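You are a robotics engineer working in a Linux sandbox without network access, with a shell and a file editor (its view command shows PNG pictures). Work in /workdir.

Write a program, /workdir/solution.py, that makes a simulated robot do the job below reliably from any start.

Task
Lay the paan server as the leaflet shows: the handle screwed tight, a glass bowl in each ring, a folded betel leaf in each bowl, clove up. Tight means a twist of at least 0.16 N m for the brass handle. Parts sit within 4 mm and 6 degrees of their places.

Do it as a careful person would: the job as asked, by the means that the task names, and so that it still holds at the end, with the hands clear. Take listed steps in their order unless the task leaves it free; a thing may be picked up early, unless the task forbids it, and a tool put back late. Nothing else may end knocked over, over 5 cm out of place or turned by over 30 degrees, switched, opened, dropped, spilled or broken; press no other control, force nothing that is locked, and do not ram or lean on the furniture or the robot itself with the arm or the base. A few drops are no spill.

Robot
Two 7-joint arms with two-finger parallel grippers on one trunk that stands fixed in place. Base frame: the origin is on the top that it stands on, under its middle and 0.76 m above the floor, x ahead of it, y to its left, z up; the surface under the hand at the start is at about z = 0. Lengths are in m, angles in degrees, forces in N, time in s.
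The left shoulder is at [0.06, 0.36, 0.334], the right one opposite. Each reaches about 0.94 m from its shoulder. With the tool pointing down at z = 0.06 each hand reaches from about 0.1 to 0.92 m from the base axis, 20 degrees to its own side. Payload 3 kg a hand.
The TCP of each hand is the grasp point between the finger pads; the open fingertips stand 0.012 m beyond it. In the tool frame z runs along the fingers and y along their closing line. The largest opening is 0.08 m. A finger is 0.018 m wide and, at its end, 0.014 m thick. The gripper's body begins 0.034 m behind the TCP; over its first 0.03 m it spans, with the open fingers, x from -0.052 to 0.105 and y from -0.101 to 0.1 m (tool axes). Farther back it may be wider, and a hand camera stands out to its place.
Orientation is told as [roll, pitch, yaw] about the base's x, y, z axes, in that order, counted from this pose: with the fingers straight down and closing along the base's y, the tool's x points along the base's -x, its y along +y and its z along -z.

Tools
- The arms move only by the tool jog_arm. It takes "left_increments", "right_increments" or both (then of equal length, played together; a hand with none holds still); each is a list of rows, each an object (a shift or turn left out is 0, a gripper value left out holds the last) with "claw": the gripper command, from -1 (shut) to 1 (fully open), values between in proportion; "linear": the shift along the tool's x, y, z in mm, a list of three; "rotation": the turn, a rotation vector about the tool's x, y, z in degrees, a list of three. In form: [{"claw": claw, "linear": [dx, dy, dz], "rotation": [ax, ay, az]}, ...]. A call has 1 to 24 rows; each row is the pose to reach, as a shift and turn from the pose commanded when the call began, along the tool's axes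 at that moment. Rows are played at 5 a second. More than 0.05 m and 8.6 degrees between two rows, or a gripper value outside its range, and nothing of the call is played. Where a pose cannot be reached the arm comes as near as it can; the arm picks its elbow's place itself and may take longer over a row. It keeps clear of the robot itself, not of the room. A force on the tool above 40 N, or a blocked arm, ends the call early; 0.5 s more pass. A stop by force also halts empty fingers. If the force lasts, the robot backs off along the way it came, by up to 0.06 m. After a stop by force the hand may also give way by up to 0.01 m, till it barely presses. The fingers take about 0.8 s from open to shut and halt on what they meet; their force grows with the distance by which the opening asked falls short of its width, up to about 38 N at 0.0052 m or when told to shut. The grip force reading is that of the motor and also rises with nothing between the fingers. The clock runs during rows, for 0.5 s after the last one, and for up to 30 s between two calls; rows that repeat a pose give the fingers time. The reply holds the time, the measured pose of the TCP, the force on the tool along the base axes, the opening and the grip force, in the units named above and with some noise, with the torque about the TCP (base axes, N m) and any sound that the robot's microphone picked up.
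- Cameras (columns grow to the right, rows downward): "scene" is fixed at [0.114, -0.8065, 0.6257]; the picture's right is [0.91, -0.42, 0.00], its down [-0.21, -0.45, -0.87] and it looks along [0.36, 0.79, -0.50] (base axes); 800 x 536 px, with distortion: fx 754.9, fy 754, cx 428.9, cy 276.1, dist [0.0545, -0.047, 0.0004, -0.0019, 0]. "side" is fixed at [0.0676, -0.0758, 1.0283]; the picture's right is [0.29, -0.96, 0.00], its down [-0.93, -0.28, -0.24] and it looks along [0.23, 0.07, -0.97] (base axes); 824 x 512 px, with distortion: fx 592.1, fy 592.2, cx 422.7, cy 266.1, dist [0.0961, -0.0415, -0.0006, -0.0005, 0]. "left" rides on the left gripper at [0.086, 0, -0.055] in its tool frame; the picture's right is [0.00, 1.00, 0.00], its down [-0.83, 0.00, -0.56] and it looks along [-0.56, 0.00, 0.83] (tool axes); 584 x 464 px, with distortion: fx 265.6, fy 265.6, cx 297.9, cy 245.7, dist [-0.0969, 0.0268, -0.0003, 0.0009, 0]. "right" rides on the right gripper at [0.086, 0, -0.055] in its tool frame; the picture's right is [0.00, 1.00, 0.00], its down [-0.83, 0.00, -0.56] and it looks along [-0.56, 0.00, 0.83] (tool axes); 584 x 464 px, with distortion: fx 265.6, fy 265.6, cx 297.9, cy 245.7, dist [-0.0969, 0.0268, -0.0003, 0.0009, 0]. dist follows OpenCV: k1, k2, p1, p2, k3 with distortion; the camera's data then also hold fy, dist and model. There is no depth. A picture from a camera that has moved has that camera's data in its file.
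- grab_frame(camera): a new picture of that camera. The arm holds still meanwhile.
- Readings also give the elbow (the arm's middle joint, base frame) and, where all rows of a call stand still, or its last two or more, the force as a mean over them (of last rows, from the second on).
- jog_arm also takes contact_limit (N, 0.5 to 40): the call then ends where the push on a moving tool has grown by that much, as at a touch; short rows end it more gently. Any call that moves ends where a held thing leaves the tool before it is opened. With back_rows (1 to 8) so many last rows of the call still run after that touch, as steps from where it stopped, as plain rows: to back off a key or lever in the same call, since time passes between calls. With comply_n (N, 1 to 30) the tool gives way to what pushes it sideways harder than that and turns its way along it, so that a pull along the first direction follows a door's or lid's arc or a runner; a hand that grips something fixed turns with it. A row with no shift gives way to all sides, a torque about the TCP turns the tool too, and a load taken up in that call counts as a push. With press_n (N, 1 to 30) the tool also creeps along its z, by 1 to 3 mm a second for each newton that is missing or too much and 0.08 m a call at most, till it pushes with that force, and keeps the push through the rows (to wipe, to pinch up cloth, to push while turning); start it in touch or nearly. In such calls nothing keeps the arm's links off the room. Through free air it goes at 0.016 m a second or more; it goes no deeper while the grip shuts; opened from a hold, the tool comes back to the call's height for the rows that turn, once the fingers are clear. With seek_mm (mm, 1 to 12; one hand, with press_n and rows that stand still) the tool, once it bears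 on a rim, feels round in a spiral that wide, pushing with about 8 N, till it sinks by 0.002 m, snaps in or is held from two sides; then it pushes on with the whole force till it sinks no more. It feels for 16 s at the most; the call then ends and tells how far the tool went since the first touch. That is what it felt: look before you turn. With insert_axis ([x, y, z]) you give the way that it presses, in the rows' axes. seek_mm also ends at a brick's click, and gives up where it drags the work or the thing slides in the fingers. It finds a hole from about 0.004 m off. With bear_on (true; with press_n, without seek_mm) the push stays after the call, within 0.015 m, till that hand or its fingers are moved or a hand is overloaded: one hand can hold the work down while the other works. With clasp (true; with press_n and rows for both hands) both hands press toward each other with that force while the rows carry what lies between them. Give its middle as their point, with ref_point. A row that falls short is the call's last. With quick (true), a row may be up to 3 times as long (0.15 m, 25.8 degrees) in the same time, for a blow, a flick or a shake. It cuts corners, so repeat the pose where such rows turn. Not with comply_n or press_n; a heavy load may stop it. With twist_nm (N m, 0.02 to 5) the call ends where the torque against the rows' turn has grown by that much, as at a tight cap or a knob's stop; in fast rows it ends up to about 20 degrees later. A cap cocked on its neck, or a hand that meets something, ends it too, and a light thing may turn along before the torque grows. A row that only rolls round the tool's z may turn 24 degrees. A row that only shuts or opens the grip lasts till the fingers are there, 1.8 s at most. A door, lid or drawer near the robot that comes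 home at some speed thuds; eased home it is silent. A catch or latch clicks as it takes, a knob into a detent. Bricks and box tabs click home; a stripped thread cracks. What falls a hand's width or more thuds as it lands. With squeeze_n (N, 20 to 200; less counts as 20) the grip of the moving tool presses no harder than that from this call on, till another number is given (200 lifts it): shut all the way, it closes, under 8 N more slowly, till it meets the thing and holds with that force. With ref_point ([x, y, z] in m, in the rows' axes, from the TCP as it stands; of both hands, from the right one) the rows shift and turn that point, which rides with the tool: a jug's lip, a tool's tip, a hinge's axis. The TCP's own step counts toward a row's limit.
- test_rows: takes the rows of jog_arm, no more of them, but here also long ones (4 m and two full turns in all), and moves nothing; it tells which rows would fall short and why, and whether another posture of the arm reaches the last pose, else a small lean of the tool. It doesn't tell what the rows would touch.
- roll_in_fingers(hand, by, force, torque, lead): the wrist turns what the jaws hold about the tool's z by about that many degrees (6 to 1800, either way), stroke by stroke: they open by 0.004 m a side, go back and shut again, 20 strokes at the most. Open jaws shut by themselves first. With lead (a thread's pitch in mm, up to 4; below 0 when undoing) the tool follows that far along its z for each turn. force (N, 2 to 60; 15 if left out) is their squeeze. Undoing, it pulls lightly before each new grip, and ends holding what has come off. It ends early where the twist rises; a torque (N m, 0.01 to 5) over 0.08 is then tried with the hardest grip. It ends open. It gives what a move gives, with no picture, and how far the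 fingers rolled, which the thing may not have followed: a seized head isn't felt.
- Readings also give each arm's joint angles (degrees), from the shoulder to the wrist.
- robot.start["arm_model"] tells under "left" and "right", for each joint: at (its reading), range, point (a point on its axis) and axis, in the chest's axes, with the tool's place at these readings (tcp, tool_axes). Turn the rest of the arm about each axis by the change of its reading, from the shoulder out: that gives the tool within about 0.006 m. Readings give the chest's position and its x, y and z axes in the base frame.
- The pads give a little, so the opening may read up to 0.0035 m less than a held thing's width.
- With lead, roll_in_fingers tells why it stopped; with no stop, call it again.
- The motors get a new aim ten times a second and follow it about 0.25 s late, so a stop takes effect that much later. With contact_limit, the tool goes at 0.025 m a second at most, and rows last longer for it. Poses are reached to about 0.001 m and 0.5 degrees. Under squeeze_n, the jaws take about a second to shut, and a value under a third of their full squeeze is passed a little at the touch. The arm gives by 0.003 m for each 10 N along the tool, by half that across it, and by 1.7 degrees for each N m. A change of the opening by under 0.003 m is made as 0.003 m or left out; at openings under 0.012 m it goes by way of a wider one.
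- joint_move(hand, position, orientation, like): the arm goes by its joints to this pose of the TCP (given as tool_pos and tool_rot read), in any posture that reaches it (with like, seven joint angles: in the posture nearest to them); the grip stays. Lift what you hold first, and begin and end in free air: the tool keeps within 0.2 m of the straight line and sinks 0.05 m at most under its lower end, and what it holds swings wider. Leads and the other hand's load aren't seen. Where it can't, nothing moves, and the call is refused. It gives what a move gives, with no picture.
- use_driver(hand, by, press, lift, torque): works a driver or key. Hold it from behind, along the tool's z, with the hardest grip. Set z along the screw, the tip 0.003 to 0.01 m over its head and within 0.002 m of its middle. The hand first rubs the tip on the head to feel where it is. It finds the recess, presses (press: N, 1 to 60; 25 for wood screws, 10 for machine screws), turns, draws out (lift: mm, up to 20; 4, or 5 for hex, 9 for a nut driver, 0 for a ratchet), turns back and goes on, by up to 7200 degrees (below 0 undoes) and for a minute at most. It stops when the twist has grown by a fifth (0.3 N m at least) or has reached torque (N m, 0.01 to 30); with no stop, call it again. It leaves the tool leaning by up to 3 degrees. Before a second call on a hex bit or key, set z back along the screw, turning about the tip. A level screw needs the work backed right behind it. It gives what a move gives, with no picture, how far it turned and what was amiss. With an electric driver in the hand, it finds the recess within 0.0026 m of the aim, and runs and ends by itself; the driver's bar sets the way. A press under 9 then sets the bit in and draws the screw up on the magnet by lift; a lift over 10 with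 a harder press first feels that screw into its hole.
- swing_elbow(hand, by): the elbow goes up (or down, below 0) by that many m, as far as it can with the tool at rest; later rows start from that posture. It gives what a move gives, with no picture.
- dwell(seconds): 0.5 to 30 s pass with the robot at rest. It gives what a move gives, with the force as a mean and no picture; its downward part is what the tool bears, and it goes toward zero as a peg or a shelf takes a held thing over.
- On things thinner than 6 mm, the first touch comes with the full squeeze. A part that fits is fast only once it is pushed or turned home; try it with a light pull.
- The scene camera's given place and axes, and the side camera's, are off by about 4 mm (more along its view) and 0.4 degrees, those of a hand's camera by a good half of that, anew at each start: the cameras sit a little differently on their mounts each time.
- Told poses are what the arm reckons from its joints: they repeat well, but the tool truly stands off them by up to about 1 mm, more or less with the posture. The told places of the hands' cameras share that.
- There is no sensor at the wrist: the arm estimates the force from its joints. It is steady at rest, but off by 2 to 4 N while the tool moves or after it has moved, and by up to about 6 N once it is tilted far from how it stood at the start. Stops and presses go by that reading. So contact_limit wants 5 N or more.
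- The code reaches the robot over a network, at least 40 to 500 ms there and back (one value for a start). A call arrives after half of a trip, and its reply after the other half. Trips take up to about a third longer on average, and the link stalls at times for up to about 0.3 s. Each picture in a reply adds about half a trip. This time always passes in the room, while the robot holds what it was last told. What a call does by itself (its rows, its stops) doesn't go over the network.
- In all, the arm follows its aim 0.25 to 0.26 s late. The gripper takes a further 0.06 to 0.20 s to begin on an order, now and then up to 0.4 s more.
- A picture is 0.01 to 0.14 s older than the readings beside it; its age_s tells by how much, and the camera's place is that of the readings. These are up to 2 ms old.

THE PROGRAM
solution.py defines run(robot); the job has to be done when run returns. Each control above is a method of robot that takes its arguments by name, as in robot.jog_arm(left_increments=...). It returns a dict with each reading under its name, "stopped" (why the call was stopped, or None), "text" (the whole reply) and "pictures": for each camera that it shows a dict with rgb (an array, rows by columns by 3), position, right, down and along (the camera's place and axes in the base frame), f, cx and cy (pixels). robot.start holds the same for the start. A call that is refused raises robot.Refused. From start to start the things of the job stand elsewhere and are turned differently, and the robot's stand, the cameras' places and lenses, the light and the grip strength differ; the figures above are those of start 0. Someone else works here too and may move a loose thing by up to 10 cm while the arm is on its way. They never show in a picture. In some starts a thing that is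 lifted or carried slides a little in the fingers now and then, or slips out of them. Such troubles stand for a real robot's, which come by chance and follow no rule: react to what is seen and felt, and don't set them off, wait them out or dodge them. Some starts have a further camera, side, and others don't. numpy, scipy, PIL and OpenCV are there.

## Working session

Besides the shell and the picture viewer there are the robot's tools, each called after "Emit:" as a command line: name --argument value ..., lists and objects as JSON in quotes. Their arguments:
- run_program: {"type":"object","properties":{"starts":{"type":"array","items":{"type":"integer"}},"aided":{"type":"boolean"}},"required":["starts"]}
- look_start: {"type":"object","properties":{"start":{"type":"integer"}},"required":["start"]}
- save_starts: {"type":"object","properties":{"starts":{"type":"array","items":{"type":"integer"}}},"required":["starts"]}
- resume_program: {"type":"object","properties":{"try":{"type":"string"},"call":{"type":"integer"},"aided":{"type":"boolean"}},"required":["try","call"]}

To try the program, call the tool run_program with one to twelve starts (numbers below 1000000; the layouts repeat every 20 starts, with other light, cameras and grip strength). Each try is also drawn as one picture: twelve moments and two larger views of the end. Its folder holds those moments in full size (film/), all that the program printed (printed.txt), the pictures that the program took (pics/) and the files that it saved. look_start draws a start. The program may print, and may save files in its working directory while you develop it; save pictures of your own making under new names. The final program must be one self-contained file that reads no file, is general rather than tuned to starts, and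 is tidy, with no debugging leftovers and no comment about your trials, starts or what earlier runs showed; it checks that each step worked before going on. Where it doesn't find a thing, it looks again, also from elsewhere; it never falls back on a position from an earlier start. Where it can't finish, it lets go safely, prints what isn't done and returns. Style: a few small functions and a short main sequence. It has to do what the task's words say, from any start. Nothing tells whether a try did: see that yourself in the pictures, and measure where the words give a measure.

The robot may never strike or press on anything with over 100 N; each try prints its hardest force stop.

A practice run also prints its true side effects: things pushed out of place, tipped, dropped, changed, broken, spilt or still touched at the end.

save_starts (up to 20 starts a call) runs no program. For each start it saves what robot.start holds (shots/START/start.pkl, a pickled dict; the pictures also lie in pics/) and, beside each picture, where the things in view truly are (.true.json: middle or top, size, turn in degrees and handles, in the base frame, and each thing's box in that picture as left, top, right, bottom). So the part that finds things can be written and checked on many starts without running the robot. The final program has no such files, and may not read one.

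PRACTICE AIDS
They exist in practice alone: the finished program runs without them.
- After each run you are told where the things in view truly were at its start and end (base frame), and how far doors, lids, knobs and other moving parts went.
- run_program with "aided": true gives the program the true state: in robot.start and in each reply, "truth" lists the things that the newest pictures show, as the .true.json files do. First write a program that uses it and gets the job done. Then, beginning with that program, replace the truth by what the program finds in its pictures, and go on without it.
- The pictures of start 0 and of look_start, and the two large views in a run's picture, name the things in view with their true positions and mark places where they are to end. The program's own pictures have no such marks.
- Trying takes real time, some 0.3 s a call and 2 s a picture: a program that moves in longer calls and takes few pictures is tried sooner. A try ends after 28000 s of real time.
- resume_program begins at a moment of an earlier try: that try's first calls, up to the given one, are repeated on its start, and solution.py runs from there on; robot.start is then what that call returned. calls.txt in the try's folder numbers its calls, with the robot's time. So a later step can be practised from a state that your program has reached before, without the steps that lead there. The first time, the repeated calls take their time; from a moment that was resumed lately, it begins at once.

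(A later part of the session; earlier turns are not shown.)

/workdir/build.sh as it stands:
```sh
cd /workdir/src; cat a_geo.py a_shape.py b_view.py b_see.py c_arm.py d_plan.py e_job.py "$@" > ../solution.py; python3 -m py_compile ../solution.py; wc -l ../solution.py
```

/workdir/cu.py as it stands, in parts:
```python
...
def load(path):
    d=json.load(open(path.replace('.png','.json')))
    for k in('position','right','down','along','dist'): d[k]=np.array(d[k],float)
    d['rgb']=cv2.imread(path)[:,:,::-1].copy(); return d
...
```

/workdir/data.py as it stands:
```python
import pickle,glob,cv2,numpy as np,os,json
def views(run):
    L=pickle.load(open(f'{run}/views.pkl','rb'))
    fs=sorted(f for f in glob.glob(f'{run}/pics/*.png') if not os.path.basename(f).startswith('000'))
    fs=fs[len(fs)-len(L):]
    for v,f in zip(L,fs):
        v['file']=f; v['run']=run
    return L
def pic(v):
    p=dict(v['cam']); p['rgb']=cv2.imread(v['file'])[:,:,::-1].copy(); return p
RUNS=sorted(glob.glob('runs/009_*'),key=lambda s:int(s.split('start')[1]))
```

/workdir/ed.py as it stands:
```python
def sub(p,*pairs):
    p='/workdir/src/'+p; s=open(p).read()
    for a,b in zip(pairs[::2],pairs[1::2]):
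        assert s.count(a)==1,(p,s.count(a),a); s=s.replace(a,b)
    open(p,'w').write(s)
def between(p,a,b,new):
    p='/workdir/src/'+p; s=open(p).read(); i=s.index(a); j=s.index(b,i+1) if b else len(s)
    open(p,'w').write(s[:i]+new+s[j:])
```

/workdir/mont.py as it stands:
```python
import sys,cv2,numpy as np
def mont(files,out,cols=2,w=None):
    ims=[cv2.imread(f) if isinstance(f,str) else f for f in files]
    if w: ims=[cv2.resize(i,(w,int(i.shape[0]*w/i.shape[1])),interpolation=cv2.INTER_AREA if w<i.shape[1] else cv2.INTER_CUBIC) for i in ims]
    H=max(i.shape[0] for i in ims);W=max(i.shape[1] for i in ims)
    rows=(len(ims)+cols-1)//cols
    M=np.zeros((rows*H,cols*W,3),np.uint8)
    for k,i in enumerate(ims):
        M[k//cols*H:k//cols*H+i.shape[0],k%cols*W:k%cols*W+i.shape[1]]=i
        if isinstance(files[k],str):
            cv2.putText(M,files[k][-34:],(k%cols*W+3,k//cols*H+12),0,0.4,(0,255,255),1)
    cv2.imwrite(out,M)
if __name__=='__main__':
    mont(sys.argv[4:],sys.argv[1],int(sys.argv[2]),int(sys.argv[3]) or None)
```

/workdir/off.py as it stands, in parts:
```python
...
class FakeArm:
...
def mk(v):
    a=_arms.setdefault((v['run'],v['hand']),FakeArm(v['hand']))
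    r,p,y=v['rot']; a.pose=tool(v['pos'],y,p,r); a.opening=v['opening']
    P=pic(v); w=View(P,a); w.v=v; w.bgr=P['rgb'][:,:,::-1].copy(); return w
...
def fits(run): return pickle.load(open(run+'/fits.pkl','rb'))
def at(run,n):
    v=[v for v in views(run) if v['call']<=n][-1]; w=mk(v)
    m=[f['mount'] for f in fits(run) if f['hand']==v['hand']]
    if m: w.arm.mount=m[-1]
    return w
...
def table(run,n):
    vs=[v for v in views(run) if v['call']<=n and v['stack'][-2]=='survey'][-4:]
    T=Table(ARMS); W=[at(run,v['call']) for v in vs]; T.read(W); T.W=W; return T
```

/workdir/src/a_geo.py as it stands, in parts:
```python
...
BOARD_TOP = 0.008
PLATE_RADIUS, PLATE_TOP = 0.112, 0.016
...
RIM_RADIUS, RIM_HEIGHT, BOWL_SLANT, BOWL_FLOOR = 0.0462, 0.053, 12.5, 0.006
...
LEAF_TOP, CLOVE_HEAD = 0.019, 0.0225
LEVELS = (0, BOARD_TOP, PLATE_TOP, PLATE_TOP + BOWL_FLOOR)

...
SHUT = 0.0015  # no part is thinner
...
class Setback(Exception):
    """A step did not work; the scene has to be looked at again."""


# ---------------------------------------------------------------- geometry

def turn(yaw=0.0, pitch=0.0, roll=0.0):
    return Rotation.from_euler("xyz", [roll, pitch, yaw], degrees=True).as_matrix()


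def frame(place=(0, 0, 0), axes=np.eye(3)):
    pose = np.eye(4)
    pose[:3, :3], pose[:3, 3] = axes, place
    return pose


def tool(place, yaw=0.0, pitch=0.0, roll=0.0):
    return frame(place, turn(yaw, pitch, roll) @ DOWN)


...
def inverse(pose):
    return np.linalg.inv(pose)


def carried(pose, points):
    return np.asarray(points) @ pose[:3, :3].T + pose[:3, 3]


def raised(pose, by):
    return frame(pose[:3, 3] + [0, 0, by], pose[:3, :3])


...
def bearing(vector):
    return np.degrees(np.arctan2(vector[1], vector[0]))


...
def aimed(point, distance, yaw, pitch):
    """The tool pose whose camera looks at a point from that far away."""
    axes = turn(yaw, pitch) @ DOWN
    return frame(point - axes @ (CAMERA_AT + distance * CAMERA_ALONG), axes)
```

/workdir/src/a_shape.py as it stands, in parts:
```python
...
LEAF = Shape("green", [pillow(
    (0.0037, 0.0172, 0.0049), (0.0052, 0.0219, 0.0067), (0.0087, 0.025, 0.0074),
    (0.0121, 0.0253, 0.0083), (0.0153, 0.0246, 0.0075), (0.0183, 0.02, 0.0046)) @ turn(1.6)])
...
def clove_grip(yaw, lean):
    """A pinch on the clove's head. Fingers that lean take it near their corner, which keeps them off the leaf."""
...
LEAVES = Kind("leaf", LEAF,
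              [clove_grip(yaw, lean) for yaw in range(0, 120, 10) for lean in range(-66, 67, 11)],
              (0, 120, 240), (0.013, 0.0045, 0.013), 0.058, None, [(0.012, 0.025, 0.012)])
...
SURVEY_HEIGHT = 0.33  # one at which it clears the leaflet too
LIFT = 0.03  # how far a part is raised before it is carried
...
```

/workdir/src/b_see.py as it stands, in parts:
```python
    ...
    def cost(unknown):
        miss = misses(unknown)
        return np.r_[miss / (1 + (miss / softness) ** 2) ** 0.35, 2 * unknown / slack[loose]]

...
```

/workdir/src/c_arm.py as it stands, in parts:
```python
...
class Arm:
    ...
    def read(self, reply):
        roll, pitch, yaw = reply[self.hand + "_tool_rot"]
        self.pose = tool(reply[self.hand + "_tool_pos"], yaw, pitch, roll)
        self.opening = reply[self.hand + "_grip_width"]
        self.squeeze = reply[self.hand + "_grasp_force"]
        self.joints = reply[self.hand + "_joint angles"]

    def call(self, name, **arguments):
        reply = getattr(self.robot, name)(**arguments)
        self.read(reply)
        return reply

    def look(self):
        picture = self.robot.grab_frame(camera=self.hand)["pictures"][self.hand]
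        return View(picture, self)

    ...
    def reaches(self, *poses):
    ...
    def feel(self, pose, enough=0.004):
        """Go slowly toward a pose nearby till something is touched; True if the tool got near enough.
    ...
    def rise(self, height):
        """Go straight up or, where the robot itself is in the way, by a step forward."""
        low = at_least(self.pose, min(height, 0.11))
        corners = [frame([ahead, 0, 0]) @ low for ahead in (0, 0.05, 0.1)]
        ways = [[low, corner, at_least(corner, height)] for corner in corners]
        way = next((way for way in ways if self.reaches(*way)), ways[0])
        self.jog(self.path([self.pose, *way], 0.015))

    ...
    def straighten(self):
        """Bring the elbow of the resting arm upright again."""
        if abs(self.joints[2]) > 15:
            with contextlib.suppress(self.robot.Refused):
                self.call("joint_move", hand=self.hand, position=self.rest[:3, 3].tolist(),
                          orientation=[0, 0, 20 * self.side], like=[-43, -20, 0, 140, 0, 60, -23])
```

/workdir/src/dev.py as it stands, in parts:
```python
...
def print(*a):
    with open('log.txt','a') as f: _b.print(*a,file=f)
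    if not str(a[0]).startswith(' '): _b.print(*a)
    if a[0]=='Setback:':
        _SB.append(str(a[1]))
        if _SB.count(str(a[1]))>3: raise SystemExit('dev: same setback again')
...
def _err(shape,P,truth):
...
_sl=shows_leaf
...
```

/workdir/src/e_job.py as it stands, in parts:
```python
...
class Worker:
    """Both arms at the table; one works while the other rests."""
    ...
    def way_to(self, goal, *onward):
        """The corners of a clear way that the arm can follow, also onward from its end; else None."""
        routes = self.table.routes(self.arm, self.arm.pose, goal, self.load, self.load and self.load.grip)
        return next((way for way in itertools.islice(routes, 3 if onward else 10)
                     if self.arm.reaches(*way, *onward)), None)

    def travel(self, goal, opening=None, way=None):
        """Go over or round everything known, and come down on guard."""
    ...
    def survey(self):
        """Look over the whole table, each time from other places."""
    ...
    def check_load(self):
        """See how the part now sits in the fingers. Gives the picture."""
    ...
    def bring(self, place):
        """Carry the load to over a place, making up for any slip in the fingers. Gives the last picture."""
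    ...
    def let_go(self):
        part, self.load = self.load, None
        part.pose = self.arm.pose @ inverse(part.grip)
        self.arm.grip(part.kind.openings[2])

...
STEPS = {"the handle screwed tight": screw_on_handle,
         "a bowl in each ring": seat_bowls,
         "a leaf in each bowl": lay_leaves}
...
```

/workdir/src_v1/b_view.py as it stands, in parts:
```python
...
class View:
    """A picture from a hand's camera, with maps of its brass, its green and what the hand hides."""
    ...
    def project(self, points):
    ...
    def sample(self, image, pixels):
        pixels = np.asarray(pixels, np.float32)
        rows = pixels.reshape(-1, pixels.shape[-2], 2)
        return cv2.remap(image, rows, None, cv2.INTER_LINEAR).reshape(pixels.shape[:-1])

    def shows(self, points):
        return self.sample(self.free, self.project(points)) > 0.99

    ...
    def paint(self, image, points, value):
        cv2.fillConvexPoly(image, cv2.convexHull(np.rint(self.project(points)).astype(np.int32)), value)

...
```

```bash
cd /workdir && cat src/e_job.py src/dev.py; cat ed.py; cat lg.sh; cat off.py
```

```text
# ---------------------------------------------------------------- looking and carrying

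class Worker:
    """Both arms at the table; one works while the other rests."""

    def __init__(self, robot):
        self.arms = [Arm(robot, "left"), Arm(robot, "right")]
        self.table, self.arm, self.load = Table(self.arms), None, None
        self.views, self.surveys, self.tight = [], 0, False
        self.tried, self.blocked = [], []  # where parts were gone for, and tool poses that failed

    def use(self, arm):
        """Make way for this arm; with None, both go to rest."""
        for other in sorted(self.arms, key=lambda one: -one.side * one.pose[1, 3]):
            if other is not arm and not close(other.pose, other.rest, 0.02, 10):
                self.arm = other
                self.travel(other.rest)
                other.straighten()
        self.arm = arm

    def way_to(self, goal, *onward):
        """The corners of a clear way that the arm can follow, also onward from its end; else None."""
        routes = self.table.routes(self.arm, self.arm.pose, goal, self.load, self.load and self.load.grip)
        return next((way for way in itertools.islice(routes, 3 if onward else 10)
                     if self.arm.reaches(*way, *onward)), None)

    def travel(self, goal, opening=None, way=None):
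        """Go over or round everything known, and come down on guard."""
        way = way or self.way_to(goal)
        if not way:
            raise Setback(f"there is no clear way for the {self.arm.hand} hand")
        if way[:-1]:
            self.arm.move(*way[:-1], step=0.02 if self.load else 0.04, opening=opening)
        if not close(self.arm.pose, goal, 0.0005 if self.load else 0.003, 1):
            self.arm.move(goal, step=0.005, opening=opening, contact_limit=15)

    def look_at(self, point, sides, count, pitches=(20, 28, 10, 0, -10), distance=0.25):
        """So many pictures of a point, with the hand turned by about so many degrees from the arm's line."""
        arm, posts, views = self.arm, self.table.posts(), []
        for side in sides:
            yaw = bearing(point - arm.shoulder) + side * arm.side
            options = [(aimed(point, distance + back, yaw + more, pitch), 0.1 * rank + abs(more) / 50 + 10 * back)
                       for rank, pitch in enumerate(pitches) for more in (0, 25, -25) for back in (0, 0.05)]
            costs = [extra + self.table.cost(arm, [pose], 0.08, posts) for pose, extra in options]
            for pose in [options[index][0] for index in np.argsort(costs)[:6] if costs[index] < np.inf]:
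                if way := len(views) < count and self.way_to(pose, pose):
                    self.travel(pose, 0.08, way)
                    views.append(arm.look())
                    break
        if not views:
            raise Setback(f"the {arm.hand} hand finds no place to look from")
        return views

    def look_closely(self, pose):
        """Pictures of a low part from two sides, by the hand that gets there more easily."""
        point = pose[:3, 3] + [0, 0, 0.015]
        self.use(min(self.arms, key=lambda arm: arm.strain(tool(point, bearing(point - arm.shoulder)))
                     - 0.3 * (arm is self.arm)))
        return self.look_at(point, (40, -50, -115, 90), 2, distance=0.22)

    def survey(self):
        """Look over the whole table, each time from other places."""
        self.views, shift = [], turn(137 * self.surveys) @ [0.03, 0, 0] * (self.surveys > 0)
        self.surveys += 1
        for arm in self.arms:
            arm.rise(SURVEY_HEIGHT)
        for arm in sorted(self.arms, key=lambda one: one is not self.arm):
            self.use(arm)
            for x, y in ((0.37, 0.22), (0.44, 0.08)):
                self.travel(tool([x, 0.03 + y * arm.side, SURVEY_HEIGHT] + shift, 0, 34), 0.08)
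                self.views.append(arm.look())
            if not arm.calibrated:
                self.calibrate(self.views[-2:])
        self.table.read(self.views)

    def calibrate(self, views):
        """Fit the camera's true place on its hand to pictures of the server from several sides."""
        self.table.find_server(views)
        views = views + self.look_at(carried(self.table.server, [0, 0, 0.025]), (70, 0, -70), 3,
                                     (10, 20, 0, 30, -10))
        found = fit(views, SERVER, self.table.server, (30, 30, 1, 0.2, 0.2, 30), calibrate=True)
        self.arm.calibrated = found.match > 0.55
        if not self.arm.calibrated:
            self.arm.mount = np.eye(4)
            raise Setback("the pictures of the server do not agree")

    def locate(self, part, views, slack, least=0.6):
        found = fit(views, part.kind.shape, part.pose, slack)
        if found.match < least:
            raise Setback(f"the {part.kind.name} is not where it was expected")
        part.pose = found.pose

    def check_server(self, views):
        found = fit(views, SERVER, self.table.server, UPRIGHT)
        if found.match < 0.15 or not close(found.pose, self.table.server, 0.0035, 2):
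            raise Setback("the server has moved")
        if len(views) > 1 and found.match > 0.45:
            self.table.server = found.pose

    def choose(self, part, places):
        """Settle on an arm, a grip and a place, the far ones first. Gives the grip and the part's end pose."""
        for place in sorted(places, key=lambda one: -abs(one[1, 3] - part.pose[1, 3])):
            plans = [plan._replace(cost=plan.cost + 0.4 * (arm is not self.arm))
                     for arm in self.arms for plan in self.table.plans(arm, part, place, self.blocked)]
            for (_, arm, pick, put, _), way in self.table.easiest(plans, part):
                self.use(arm)
                if self.way_to(raised(pick, HOVER), pick, *way, put):
                    grip = inverse(part.pose) @ pick
                    return grip, put @ inverse(grip)
        self.blocked.clear()
        raise Setback(f"neither hand can get the {part.kind.name} to its place")

    def grasp(self, part, grip, views, slack):
        """Look again from just above the part, go down round it and close the fingers."""
        arm, kind = self.arm, part.kind
        self.travel(raised(part.pose @ grip, HOVER), kind.openings[0])
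        view = arm.look()
        self.blocked.append(part.pose @ grip)
        if not close(fit([view], kind.shape, part.pose, slack).pose, part.pose, 0.008, 15):
            raise Setback(f"the {kind.name} has moved")
        self.locate(part, views + [view], slack, 0.4)
        self.locate(part, [view], np.minimum(slack, 0.5), 0.45)
        arm.move(raised(part.pose @ grip, 0.03), step=0.01)
        if not arm.feel(part.pose @ grip, 0.0025):
            raise Setback(f"the fingers met something beside the {kind.name}")
        self.blocked.pop()
        arm.take(kind.openings[1])

    def pick_up(self, part, grip, views, slack):
        self.grasp(part, grip, views, slack)
        self.load, part.grip, part.first_grip = part, grip, grip
        self.arm.move(raised(self.arm.pose, min(LIFT, part.lift)), step=0.006)
        self.check_load()

    def check_load(self):
        """See how the part now sits in the fingers. Gives the picture."""
        part, view = self.load, self.arm.look()
        if self.arm.opening < SHUT or part.kind is LEAVES and not shows_leaf(view, view.tool @ inverse(part.grip)):
            self.load = None
            raise Setback(f"the {part.kind.name} is not in the fingers")
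        if part.kind.play:
            found = find_held(view.without(self.table.server) if part.kind is HANDLES else view,
                              part.kind.shape, part.first_grip, part.kind.play)
            if found.match > 0.65:
                part.grip = inverse(found.pose) @ view.tool
        return view

    def bring(self, place):
        """Carry the load to over a place, making up for any slip in the fingers. Gives the last picture."""
        above = raised(place, self.load.lift)
        for _ in range(3):
            self.travel(above @ self.load.grip)
            view = self.check_load()
            if close(view.tool, above @ self.load.grip, 0.004, 5):
                break
        self.travel(above @ self.load.grip)
        return view

    def let_go(self):
        part, self.load = self.load, None
        part.pose = self.arm.pose @ inverse(part.grip)
        self.arm.grip(part.kind.openings[2])

    def back_off(self):
        """Put anything still held back where it came from, else down where it is, and raise the hand."""
        if self.load:
            try:
                self.arm.rise(self.arm.pose[2, 3] + 0.015)
                self.check_load()
                self.bring(self.load.pose)
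            except Setback as setback:
                print(setback)
        if self.load:
            self.arm.feel(raised(self.arm.pose, (self.load.pose @ self.load.grip - self.arm.pose)[2, 3]))
            self.let_go()
        if self.arm:
            self.arm.rise(SURVEY_HEIGHT)


# ---------------------------------------------------------------- the steps

def set_handle_on_stud(worker, handle):
    table = worker.table
    grip, place = worker.choose(handle, [raised(table.server, THREAD_TOP)])
    arm = worker.arm
    worker.pick_up(handle, grip, worker.views, (5, 5, 3, 2, 2, 0))
    worker.check_server([worker.bring(place)])
    if not arm.feel(raised(place @ handle.grip, -0.004), 0.008):
        arm.call("jog_arm", seek_mm=5, press_n=8, insert_axis=(-arm.pose[2, :3]).tolist(), **arm.rows([arm.pose] * 3))
    if (arm.pose @ inverse(handle.grip))[2, 3] > THREAD_TOP + 0.004:
        raise Setback("the handle does not go onto its stud")
    if tilt(handle.pose) < 20:
        table.fixtures.append((*handle.pose[:3, 3], 0.004, 0.011))  # the peg that it stood on
    worker.let_go()


def twist(arm, by, torque):
    """Turn the handle; True once it resists with that torque."""
    reply = arm.call("roll_in_fingers", hand=arm.hand, by=by, force=20, torque=torque, lead=THREAD_PITCH_MM)
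    return "torque" in str(reply["stopped"])


def screw_on_handle(worker):
    table = worker.table
    if not table.all(HANDLES):
        raise Setback("the handle is not in sight")
    handle = table.all(HANDLES)[0]
    if apart(handle.pose, table.server) > 0.006 or tilt(handle.pose) > 20:
        worker.tight = False
        set_handle_on_stud(worker, handle)
    if worker.tight:
        return
    arm = worker.arm
    yaw = bearing(table.server[:3, 3] - arm.shoulder) - 45 * arm.side
    square = tool(carried(table.server, [0, 0, min(handle.pose[2, 3], THREAD_TOP) + KNOB_MIDDLE]), yaw)
    worker.travel(raised(square, HOVER), 0.05)
    worker.locate(handle, [arm.look().without(table.server)], (1, 1, 3, 1, 1, 0), 0.45)
    if not arm.feel(square):
        raise Setback("the fingers do not get round the handle")
    if not any(twist(arm, 1800, 0.18) for _ in range(4)):
        raise Setback("the handle does not come tight")
    twist(arm, 30, 0.3)
    arm.move(raised(square, HOVER), opening=0.05)
    handle.pose, view = raised(table.server, HANDLE_SEAT), arm.look()
    worker.locate(handle, [view.without(table.server)], (0.5, 0.5, 4, 0, 0, 0), 0.45)
    if handle.pose[2, 3] > HANDLE_SEAT + 0.003:
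        raise Setback("the handle is not screwed down")
    worker.tight = True
    worker.check_server([view])


def seat_bowl(worker, bowl, seats):
    grip, place = worker.choose(bowl, seats)
    arm = worker.arm
    worker.pick_up(bowl, grip, worker.views, (5, 5, 3, 0.7, 0.7, 0))
    worker.check_server([worker.bring(place)])
    if not arm.feel(raised(place @ bowl.grip, -0.008), 0.015):
        raise Setback("the bowl does not go down into its ring")
    worker.let_go()
    arm.move(raised(arm.pose, HOVER), step=0.01)
    bowl.pose = place
    worker.locate(bowl, [arm.look()], (3, 3, 0.5, 0, 0, 0), 0.3)


def leaf_place(table, seat):
    """Where a leaf belongs: as near the middle of its bowl as of its ring."""
    shift = (table.at(BOWLS, seat).pose - seat)[:3, 3] * [0.5, 0.5, 0]
    return frame(shift) @ seat @ LEAF_PLACE


def inspect_leaf(worker, leaf):
    """Find out from nearby how a leaf lies. Gives the pictures."""
    views = worker.look_closely(leaf.pose)
    found = fit_leaf(views, leaf.pose)
    if found.match < 0.6:
        raise Setback("a leaf is not where it was expected")
    if not shows_clove(views, found.pose):
        raise Setback("a leaf does not show its clove")
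    leaf.pose = found.pose
    return views


def move_leaf(worker, leaf, places, views):
    """Take a leaf by its clove and set it down in one of the places."""
    grip, place = worker.choose(leaf, places)
    arm = worker.arm
    worker.pick_up(leaf, grip, views, (5, 5, 4, 8, 8, 8) if tilt(leaf.pose) > 1 else (5, 5, 0, 0, 0, 8))
    worker.check_server([worker.bring(place)])
    if not arm.feel(place @ leaf.grip):
        raise Setback("the leaf does not go down into its bowl")
    worker.let_go()
    arm.move(raised(arm.pose, HOVER), step=0.01)


def lay_leaf(worker, leaf, seats):
    views = inspect_leaf(worker, leaf)
    move_leaf(worker, leaf, [leaf_place(worker.table, seat) for seat in seats], views)


def fill(worker, kind, put):
    """Put a part of that kind into each ring that has none."""
    table = worker.table
    for _ in range(3):
        seats = ring_seats(table.server)
        placed = [table.at(kind, seat, 0.02) for seat in seats]
        loose = [part for part in table.all(kind) if part not in placed]
        if all(placed):
            return
        if not loose:
            raise Setback(f"a {kind.name} is not in sight")
        part = min(loose, key=lambda one: one.pose[0, 3] + sum(apart(one.pose, pose) < 0.02 for pose in worker.tried) // 2)
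        worker.tried.append(part.pose)
        put(worker, part, [seat for seat, filled in zip(seats, placed) if not filled])


def seat_bowls(worker):
    """Fill the rings, then measure each bowl and seat it anew if it is off."""
    table = worker.table
    fill(worker, BOWLS, seat_bowl)
    for _ in range(4):
        worker.views = worker.look_at(carried(table.server, [0, 0, 0.05]), (60, -60, 0), 2)
        worker.check_server(worker.views)
        for bowl in table.all(BOWLS):
            worker.locate(bowl, worker.views, (5, 5, 1, 0, 0, 0), 0.4)
        off = [seat for seat in ring_seats(table.server) if not table.at(BOWLS, seat, 0.003)]
        if not off:
            return
        seat_bowl(worker, min(table.all(BOWLS), key=lambda bowl: apart(bowl.pose, off[0])), off[:1])
    raise Setback("a bowl does not sit in its ring")


def check_leaf(worker, seat):
    """Measure the leaf in a bowl, and straighten it if it is off."""
    leaf = worker.table.at(LEAVES, seat)
    for _ in range(4):
        views = inspect_leaf(worker, leaf)
        worker.check_server(views)
        place = leaf_place(worker.table, min(ring_seats(worker.table.server), key=lambda one: apart(one, seat)))
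        if any(close(leaf.pose, place @ frame(axes=turn(yaw)), 0.0025, 4) for yaw in LEAVES.turns):
            return
        leaf.lift = 0.005
        move_leaf(worker, leaf, [place], views)
    raise Setback("a leaf does not stay in its place")


def lay_leaves(worker):
    fill(worker, LEAVES, lay_leaf)
    for seat in ring_seats(worker.table.server):
        check_leaf(worker, seat)


STEPS = {"the handle screwed tight": screw_on_handle,
         "a bowl in each ring": seat_bowls,
         "a leaf in each bowl": lay_leaves}


def run(robot):
    worker, left = Worker(robot), list(STEPS)
    for _ in range(10):
        try:
            worker.survey()
            left = list(STEPS)
            for name, step in STEPS.items():
                step(worker)
                left.remove(name)
            break
        except (Setback, robot.Refused) as setback:
            print("Setback:", setback)
            worker.back_off()
    try:
        worker.use(None)
    except (Setback, robot.Refused) as setback:
        print("Setback:", setback)
    print("Not done: " + ", ".join(left) if left else "The server is laid.")


# ---- dev only
import pickle as _pk, time as _time
_LOG=[]
import builtins as _b
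def print(*a):
    with open('log.txt','a') as f: _b.print(*a,file=f)
    if not str(a[0]).startswith(' '): _b.print(*a)
    if a[0]=='Setback:':
        _SB.append(str(a[1]))
        if _SB.count(str(a[1]))>3: raise SystemExit('dev: same setback again')
_SB=[]
class _Spy:
    def __init__(s,r): s.r=r; s.start=r.start; s.Refused=r.Refused; s.n=0; s.last=dict(r.start); s.truth=r.start.get('truth'); s.t0=_time.time()
    def __getattr__(s,name):
        f=getattr(s.r,name)
        def g(**kw):
            s.n+=1
            if s.n>900: raise SystemExit('dev call budget')
            r=f(**kw)
            if name=='grab_frame':
                import traceback
                h=kw['camera']; s.truth=r.get('truth')
                _LOG.append(dict(hand=h,call=s.n,clock=s.last['clock'],truth=r.get('truth'),pos=s.last.get(h+'_tool_pos'),rot=s.last.get(h+'_tool_rot'),opening=s.last.get(h+'_grip_width'),
                    tag=getattr(_Spy,'tag',None),stack=[x.name for x in traceback.extract_stack()[-7:-1]],cam={k:v for k,v in r['pictures'][h].items() if k!='rgb'}))
                _pk.dump(_LOG,open('views.pkl','wb'))
            elif name=='test_rows':
                if 'short' in r['text']: print('   test:',r['text'][:230])
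            else:
                prev=s.last; s.last=r
                extra=[l for l in r['text'].split('\n') if not l.startswith(('left_','right_','chest','clock','strokes','left joints','right joints')) and 'changed by as much' not in l]
                if r.get('stopped') and name=='jog_arm':
                    extra=[]
                    h='left' if 'left_increments' in kw else 'right'; print('   stop',s.n,str(r['stopped'])[:50],'rows',len(kw[h+'_increments']),'from',prev[h+'_tool_pos'],prev[h+'_force'],'to',r[h+'_tool_pos'],r[h+'_force'],r[h+'_grip_width'],r[h+'_grasp_force'])
                if extra: print('   call',s.n,'t',r['clock'],str(extra)[:230])
            return r
        return g
_fit=fit
_FITS=[]
def _err(shape,P,truth):
    nm={id(LEAF):'folded betel leaf',id(BOWL):'glass serving bowl',id(HANDLE):'brass handle',id(SERVER):'paan server'}[id(shape)]
    off={id(LEAF):[0.004,0,0.0125],id(BOWL):[0,0,0.027],id(HANDLE):[0,0,0.0625],id(SERVER):[0,0,0.016]}[id(shape)]
    c=[(np.linalg.norm(d:=carried(Q:=P@frame(axes=turn(k)),off)-t['centre']),d,Q,t) for t in truth or [] if t['name']==nm for k in(0,120,240)]
    o='%s %s t%.1f'%(nm.split()[-1],np.round(P[:3,3]*1000).astype(int),tilt(P))
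    if c:
        _,d,Q,t=min(c,key=lambda x:x[0]+(abs(wrap(bearing(x[2][:,0])-x[3]['yaw']))/3000 if shape is LEAF else 0))
        o+=' err %s T%s'%(np.round(d*1000,1),t['tilt'])+(' y%.1f'%wrap(bearing(Q[:,0])-t['yaw']) if shape is LEAF else '')
    return o
def fit(views,shape,guess,slack,*a,**k):
    import sys
    f=_fit(views,shape,guess,slack,*a,**k)
    fr=sys._getframe(1);n=fr.f_code.co_name
    if n=='locate': n=fr.f_back.f_code.co_name
    if n not in('find_held','fit_leaf'): _note(n,views,shape,guess,slack,f)
    return f
_held=find_held
def find_held(view,shape,grip,slack):
    f=_held(view,shape,grip,slack); _note('held',[view],shape,view.tool@inverse(grip),slack,f); return f
def _note(n,views,shape,guess,slack,f):
    if not n.startswith('<'):
        print(' fit',_SPY.n,n,views[-1].arm.hand[0],len(views),'m%.2f'%f.match,_err(shape,f.pose,_SPY.truth))
        _FITS.append(dict(n=_SPY.n,who=n,shape=[id(x) for x in(SERVER,HANDLE,BOWL,LEAF)].index(id(shape)),guess=guess,slack=slack,pose=f.pose,match=f.match,mount=views[-1].arm.mount,hand=views[-1].arm.hand,nv=len(views)))
        _pk.dump(_FITS,open('fits.pkl','wb'))
_sc=shows_clove
def shows_clove(views,leaf):
    r=_sc(views,leaf); print(' clove',_SPY.n,r,'yaw %.1f'%(bearing(leaf[:,0])%120),_err(LEAF,leaf,_SPY.truth)); return r
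_sl=shows_leaf
def shows_leaf(view,leaf):
    p=carried(leaf, LEAF.pieces[0] * 0.6);g=view.sample(view.green, view.project(p))[view.shows(p)] > 0.3
    print(' green',_SPY.n,len(g),'%.2f'%g.mean(),_err(LEAF,leaf,_SPY.truth)); return _sl(view,leaf)
_read=Table.read
def _r(s,views):
    t=_time.process_time();_read(s,views);print(' survey',_SPY.n,'%.1fs'%(_time.process_time()-t),'stand %.3f'%s.stand,'cups',len(s.cups),[(p.kind.name[0],*np.round(p.pose[:3,3]*1000).astype(int).tolist(),round(tilt(p.pose))) for p in s.parts])
Table.read=_r
_grip=Arm.grip
def _g(s,o,*a,**k):
    r=_grip(s,o,*a,**k);print(' grip',_SPY.n,s.hand[0],o,'->',s.opening,s.squeeze,np.round(s.pose[:3,3],4),_SPY.last[s.hand+'_tool_rot'],_SPY.last[s.hand+'_force']);return r
Arm.grip=_g
_run=run
def run(robot):
    global _SPY
    _SPY=_Spy(robot); np.set_printoptions(suppress=True); _run(_SPY); print('END calls',_SPY.n,'pics',len(_LOG),'clock',_SPY.last['clock'],'real',round(_time.time()-_SPY.t0))
def sub(p,*pairs):
    p='/workdir/src/'+p; s=open(p).read()
    for a,b in zip(pairs[::2],pairs[1::2]):
        assert s.count(a)==1,(p,s.count(a),a); s=s.replace(a,b)
    open(p,'w').write(s)
def between(p,a,b,new):
    p='/workdir/src/'+p; s=open(p).read(); i=s.index(a); j=s.index(b,i+1) if b else len(s)
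    open(p,'w').write(s[:i]+new+s[j:])
# compact log: lg.sh run [maxlines]
grep -v "seat_bowls\|check_server\|pick_up\|grasp . 1\|fingers rolled\|stops so far" runs/$1/log.txt | sed 's/stopped in row/row/; s/ hand would fall short//; s/; \(another\|no clear\) posture.*//' | cut -c1-${3:-170} | head -${2:-70}
# offline harness
import sys,types,os
from data import *
from mont import mont
for _f in ('a_geo','a_shape','b_view','b_see'):
    if os.path.exists(f'src/{_f}.py'): exec(compile(open(f'src/{_f}.py').read(),f'src/{_f}.py','exec'),globals())
_arms={}
class FakeArm:
    def __init__(s,hand): s.mount=np.eye(4); s.hand=hand
def mk(v):
    a=_arms.setdefault((v['run'],v['hand']),FakeArm(v['hand']))
    r,p,y=v['rot']; a.pose=tool(v['pos'],y,p,r); a.opening=v['opening']
    P=pic(v); w=View(P,a); w.v=v; w.bgr=P['rgb'][:,:,::-1].copy(); return w
def tr(v,name): return [t for t in v['truth'] if t['name']==name]
SERV,BOWLN,LEAFN,HANDN='paan server','glass serving bowl','folded betel leaf','brass handle'
def draw(w,shape,pose,im=None,col=(255,0,255),z=1):
    im=cv2.resize(w.bgr,None,fx=z,fy=z,interpolation=cv2.INTER_CUBIC) if im is None else im
    for p in outline(w,shape,pose)[1]: cv2.circle(im,tuple(np.rint((p+.5)*z-.5).astype(int)),1 if z>2 else 0,col,-1)
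    return im
def crop(w,im,P,half,z=1,size=320):
    c=(w.project(P)+.5)*z-.5;h=half*w.scale(np.asarray(P))*z
    M=np.array([[2*h/size,0,c[0]-h],[0,2*h/size,c[1]-h]])
    return cv2.warpAffine(im,M,(size,size),flags=cv2.INTER_LINEAR|cv2.WARP_INVERSE_MAP)
def loadcal():
    if os.path.exists('cal.pkl'):
        for k,m in pickle.load(open('cal.pkl','rb')).items(): _arms.setdefault(k,FakeArm(k[1])).mount=m
np.set_printoptions(precision=2,suppress=True,linewidth=200)
SH=None
def fits(run): return pickle.load(open(run+'/fits.pkl','rb'))
def at(run,n):
    v=[v for v in views(run) if v['call']<=n][-1]; w=mk(v)
    m=[f['mount'] for f in fits(run) if f['hand']==v['hand']]
    if m: w.arm.mount=m[-1]
    return w
SHAPES=(SERVER,HANDLE,BOWL,LEAF)
def showfit(run,n,z=1):
    w=at(run,n);f=max([f for f in fits(run) if f['n']==n],key=lambda f:f['match']);sh=SHAPES[f['shape']]
    im=cv2.resize(w.bgr,None,fx=z,fy=z,interpolation=cv2.INTER_CUBIC)
    pts,px,out,ok=(rim_edges if sh is BOWL else edges)(w,sh,f['pose'],0.0003)
    for p,o in zip(w.project(carried(f['pose'],pts)),ok): cv2.circle(im,tuple(np.rint((p+.5)*z-.5).astype(int)),1,(255,255,0) if o else (255,0,255),-1)
    cv2.putText(im,'%s %d m%.2f'%(run[5:],n,f['match']),(3,14),0,0.5,(0,255,255));return im
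for _f in ('c_arm','d_plan'): exec(compile(open(f'src/{_f}.py').read(),f'src/{_f}.py','exec'),globals())
class _R:
    start=pickle.load(open('shots/0/start.pkl','rb')); Refused=Exception
ARMS=[Arm(_R,'left'),Arm(_R,'right')]
def table(run,n):
    vs=[v for v in views(run) if v['call']<=n and v['stack'][-2]=='survey'][-4:]
    T=Table(ARMS); W=[at(run,v['call']) for v in vs]; T.read(W); T.W=W; return T
```

```bash
cd /workdir && cat t16.py; cat > t17.py <<'E'
from off import *
# geometric overlap of held hypothesis with a leaf left behind
v=[v for v in views('runs/022_start32')][-1]
w=mk(v)
for lean in (0,22,-22,44,-44,66,-66):
    out=[]
    for yaw in (0,30,60,90):
        g=clove_grip(yaw,lean).pose
        leaf=w.tool@inverse(g)
        left=leaf@frame([0,0,-0.03])
        im=np.zeros_like(w.free); w.paint(im,carried(left,LEAF.pieces[0]),1)
        a=FakeArm('x');a.pose=w.tool;a.opening=0.0045
        w2=View(pic(v),a)
        p=carried(leaf,LEAF.pieces[0]*0.6); s=w2.shows(p)
        out.append((s.sum(),round(float((w.sample(im,w.project(p))[s]>0.5).mean()),2)))
    print(lean,out)
E
python3 t17.py
```

```text
from off import *
for run in sys.argv[1:]:
    run='runs/'+run;o=run[5:]
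    for f in fits(run):
        if f['who']=='held' and f['shape']==3:
            w=at(run,f['n'])
            def g(leaf):
                p=carried(leaf, LEAF.pieces[0] * 0.6);g=w.sample(w.green, w.project(p))[w.shows(p)] > 0.3;return len(g),g.mean()
            o+=' %d:%.2f'%g(f['guess'])
    print(o)
    V=views(run)
    for v in V:
        pass
    import re
    o=''
    for l in open(run+'/log.txt'):
        if m:=re.match(r' clove (\d+) \w+ yaw ([\d.]+) leaf \[(.*?)\] t([\d.]+).* T(\d+)',l):
            W=[at(run,c) for c in [v['call'] for v in V if v['call']<=int(m[1])][-2:]]
            f=fit_leaf(W,frame(np.array(m[3].split(),float)/1000+[.003,.003,0],turn(float(m[2])+25)))
            o+=' m%.2f/z%.0f/t%.0f(%s)%s'%(f.match,f.pose[2,3]*1000,tilt(f.pose),m[5],'' if shows_clove(W,f.pose) else 'NOCLOVE')
    print(o)
0 [(np.int64(143), 0.24), (np.int64(116), 0.62), (np.int64(102), 0.71), (np.int64(119), 0.61)]
22 [(np.int64(39), 1.0), (np.int64(65), 1.0), (np.int64(72), 1.0), (np.int64(63), 1.0)]
-22 [(np.int64(204), 0.0), (np.int64(216), 0.09), (np.int64(216), 0.0), (np.int64(211), 0.11)]
44 [(np.int64(0), nan), (np.int64(2), 1.0), (np.int64(25), 1.0), (np.int64(0), nan)]
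-44 [(np.int64(216), 0.0), (np.int64(216), 0.0), (np.int64(216), 0.0), (np.int64(216), 0.0)]
66 [(np.int64(0), nan), (np.int64(0), nan), (np.int64(0), nan), (np.int64(0), nan)]
-66 [(np.int64(216), 0.0), (np.int64(199), 0.0), (np.int64(194), 0.0), (np.int64(202), 0.0)]/workdir/t17.py:15: RuntimeWarning: Mean of empty slice.
  out.append((s.sum(),round(float((w.sample(im,w.project(p))[s]>0.5).mean()),2)))
numpy/_core/_methods.py:144: RuntimeWarning: invalid value encountered in scalar divide
  ret = ret.dtype.type(ret / rcount)
```

```bash
cd /workdir && cat > t17.py <<'E'
from off import *
for run in sys.argv[1:]:
    run='runs/'+run;o=run[5:];last=None
    for f in fits(run):
        if f['shape']==3 and f['who']=='grasp': last=f['pose']; hov=f['n']
        if f['who']=='held' and f['shape']==3:
            w=at(run,f['n'])
            def g(w,leaf,left):
                m=np.zeros_like(w.free);w.paint(m,carried(leaf,LEAF.pieces[0]),1);w.paint(m,carried(left,LEAF.pieces[0]),0);m*=w.free
                return m.sum(),(m*(w.green>0.3)).sum()/max(m.sum(),1)
            h=at(run,hov)
            o+=' %d:%.2f'%g(w,f['guess'],last)+'(%.2f)'%g(h,h.tool@inverse(w.tool)@f['guess'],last)[1]
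    print(o)
E
python3 t17.py 021_start26 022_start32 022_start43 022_start33 022_start41 022_start30 022_start45
```

```text
021_start26 4096:0.90(0.00) 4104:0.84(0.00) 1309:0.86(0.00) 2919:0.89(0.00) 2044:0.91(0.00) 3416:0.88(0.00) 185:0.56(0.00) 3457:0.89(0.00)
022_start32 3571:0.93(0.00) 4374:0.92(0.00) 1002:0.90(0.00) 2552:0.92(0.00) 2059:0.92(0.00) 3290:0.87(0.00) 99:0.09(0.04) 14:0.00(0.04) 31:0.00(0.00) 82:0.05(0.00)
022_start43 128:0.73(0.00) 1119:0.77(0.00) 2057:0.90(0.00) 3286:0.89(0.00) 2188:0.90(0.01) 3765:0.94(0.01) 186:0.13(0.00) 314:0.47(0.00)
022_start33 3917:0.91(0.00) 4097:0.59(0.00) 2198:0.91(0.00) 3580:0.92(0.00) 901:0.77(0.18) 2451:0.91(0.18) 171:0.25(0.02) 208:0.36(0.02) 261:0.41(0.02) 193:0.19(0.02) 191:0.28(0.02) 259:0.42(0.02) 233:0.36(0.02) 198:0.19(0.02)
022_start41 861:0.56(0.00) 2666:0.70(0.00) 1152:0.86(0.00) 2693:0.78(0.00) 1958:0.62(0.00) 3471:0.63(0.00) 27:0.00(0.00) 16:0.00(0.00) 28:0.00(0.00) 13:0.00(0.00) 27:0.00(0.03) 50:0.00(0.03)
022_start30
022_start45
```

```bash
cd /workdir && cat > e1.py <<'E'
from ed import *
sub('a_geo.py','LEVELS = (0, BOARD_TOP, PLATE_TOP, PLATE_TOP + BOWL_FLOOR)','LEVELS = (0, BOARD_TOP, PLATE_TOP + BOWL_FLOOR)  # what a leaf may lie on')
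between('b_see.py','def shows_leaf','def shows_clove','''def shows_leaf(view, leaf, before):
    """Whether the picture is green where a leaf at that pose shows, and one at the pose before it doesn't."""
    patch = np.zeros_like(view.free)
    view.paint(patch, carried(leaf, LEAF.pieces[0]), 1)
    view.paint(patch, carried(before, LEAF.pieces[0]), 0)
    green = view.green[patch * view.free > 0] > 0.3
    return green.sum() >= 0.3 * len(green) - 15


''')
sub('c_arm.py','''        reply = getattr(self.robot, name)(**arguments)
        self.read(reply)
''','''        try:
            reply = getattr(self.robot, name)(**arguments)
        except self.robot.Refused as refusal:
            raise Setback(f"{name} was refused ({refusal})") from None
        self.read(reply)
''','contextlib.suppress(self.robot.Refused)','contextlib.suppress(Setback)')
sub('e_job.py','''        if self.arm.opening < SHUT or part.kind is LEAVES and not shows_leaf(view, view.tool @ inverse(part.grip)):
''','''        lifted_leaf = part.kind is LEAVES and part.lift >= LIFT
        if self.arm.opening < SHUT or lifted_leaf and not shows_leaf(view, view.tool @ inverse(part.grip), part.pose):
''','''    def way_to(self, goal, *onward):''','''    def way_to(self, goal, *onward, tries=3):''',
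'''itertools.islice(routes, 3 if onward else 10)
                     if self.arm.reaches(*way, *onward)), None)''','''itertools.islice(routes, tries) if self.arm.reaches(*way, *onward)), None)''',
'way = way or self.way_to(goal)','way = way or self.way_to(goal, tries=10)')
between('e_job.py','    def look_at(','    def look_closely','''    def look_from(self, point, yaw, pitches, distance):
        """A picture of a point with the hand turned by about that yaw; None if there is no room for it."""
        posts = self.table.posts()
        options = [(aimed(point, distance + back, yaw + more, pitch), 0.1 * rank + abs(more) / 50 + 10 * back)
                   for rank, pitch in enumerate(pitches) for more in (0, 25, -25) for back in (0, 0.05)]
        costs = [extra + self.table.cost(self.arm, [pose], 0.08, posts) for pose, extra in options]
        for pose in [options[index][0] for index in np.argsort(costs)[:6] if costs[index] < np.inf]:
            if way := self.way_to(pose):
                self.travel(pose, 0.08, way)
                return self.arm.look()
        return None

    def look_at(self, point, sides, count, pitches=(20, 28, 10, 0, -10), distance=0.25):
        """So many pictures of a point, with the hand turned by about so many degrees from the arm's line."""
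        yaws = bearing(point - self.arm.shoulder) + np.multiply(sides, self.arm.side)
        looks = (self.look_from(point, yaw, pitches, distance) for yaw in yaws)
        views = list(itertools.islice(filter(None, looks), count))
        if not views:
            raise Setback(f"the {self.arm.hand} hand finds no place to look from")
        return views

''')
between('e_job.py','    def back_off','# ---------------------------------------------------------------- the steps','''    def take_back(self):
        self.arm.rise(self.arm.pose[2, 3] + 0.015)
        self.check_load()
        self.bring(self.load.pose)

    def back_off(self):
        """Put anything still held back where it came from, else down where it is, and raise the hand."""
        if self.load:
            succeeds(self.take_back)
        if self.load:
            self.arm.feel(raised(self.arm.pose, (self.load.pose @ self.load.grip - self.arm.pose)[2, 3]))
            self.let_go()
        if self.arm:
            self.arm.rise(SURVEY_HEIGHT)


''')
between('e_job.py','def run(robot)',None,'''def lay_server(worker, left):
    """Look at the table and go through the steps; each one skips what it finds done."""
    worker.survey()
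    left[:] = STEPS
    for name, step in STEPS.items():
        step(worker)
        left.remove(name)


def run(robot):
    worker, left = Worker(robot), list(STEPS)
    for _ in range(10):
        if succeeds(lay_server, worker, left):
            break
        succeeds(worker.back_off)
    succeeds(worker.use, None)
    print("Not done: " + ", ".join(left) if left else "The server is laid.")
''')
sub('a_geo.py','''looked at again."""

''','''looked at again."""


def succeeds(action, *arguments):
    try:
        action(*arguments)
    except Setback as setback:
        print("Setback:", setback)
        return False
    return True

''')
between('dev.py','_sl=shows_leaf','_read=Table','''_sl=shows_leaf
def shows_leaf(view,leaf,before):
    m=np.zeros_like(view.free);view.paint(m,carried(leaf,LEAF.pieces[0]),1);view.paint(m,carried(before,LEAF.pieces[0]),0);m*=view.free
    print(' green',_SPY.n,m.sum(),'%.2f'%((m*(view.green>0.3)).sum()/max(m.sum(),1)),_err(LEAF,leaf,_SPY.truth)); return _sl(view,leaf,before)
''')
E
python3 e1.py && sh build.sh dev.py
```

```text
1321 ../solution.py
```

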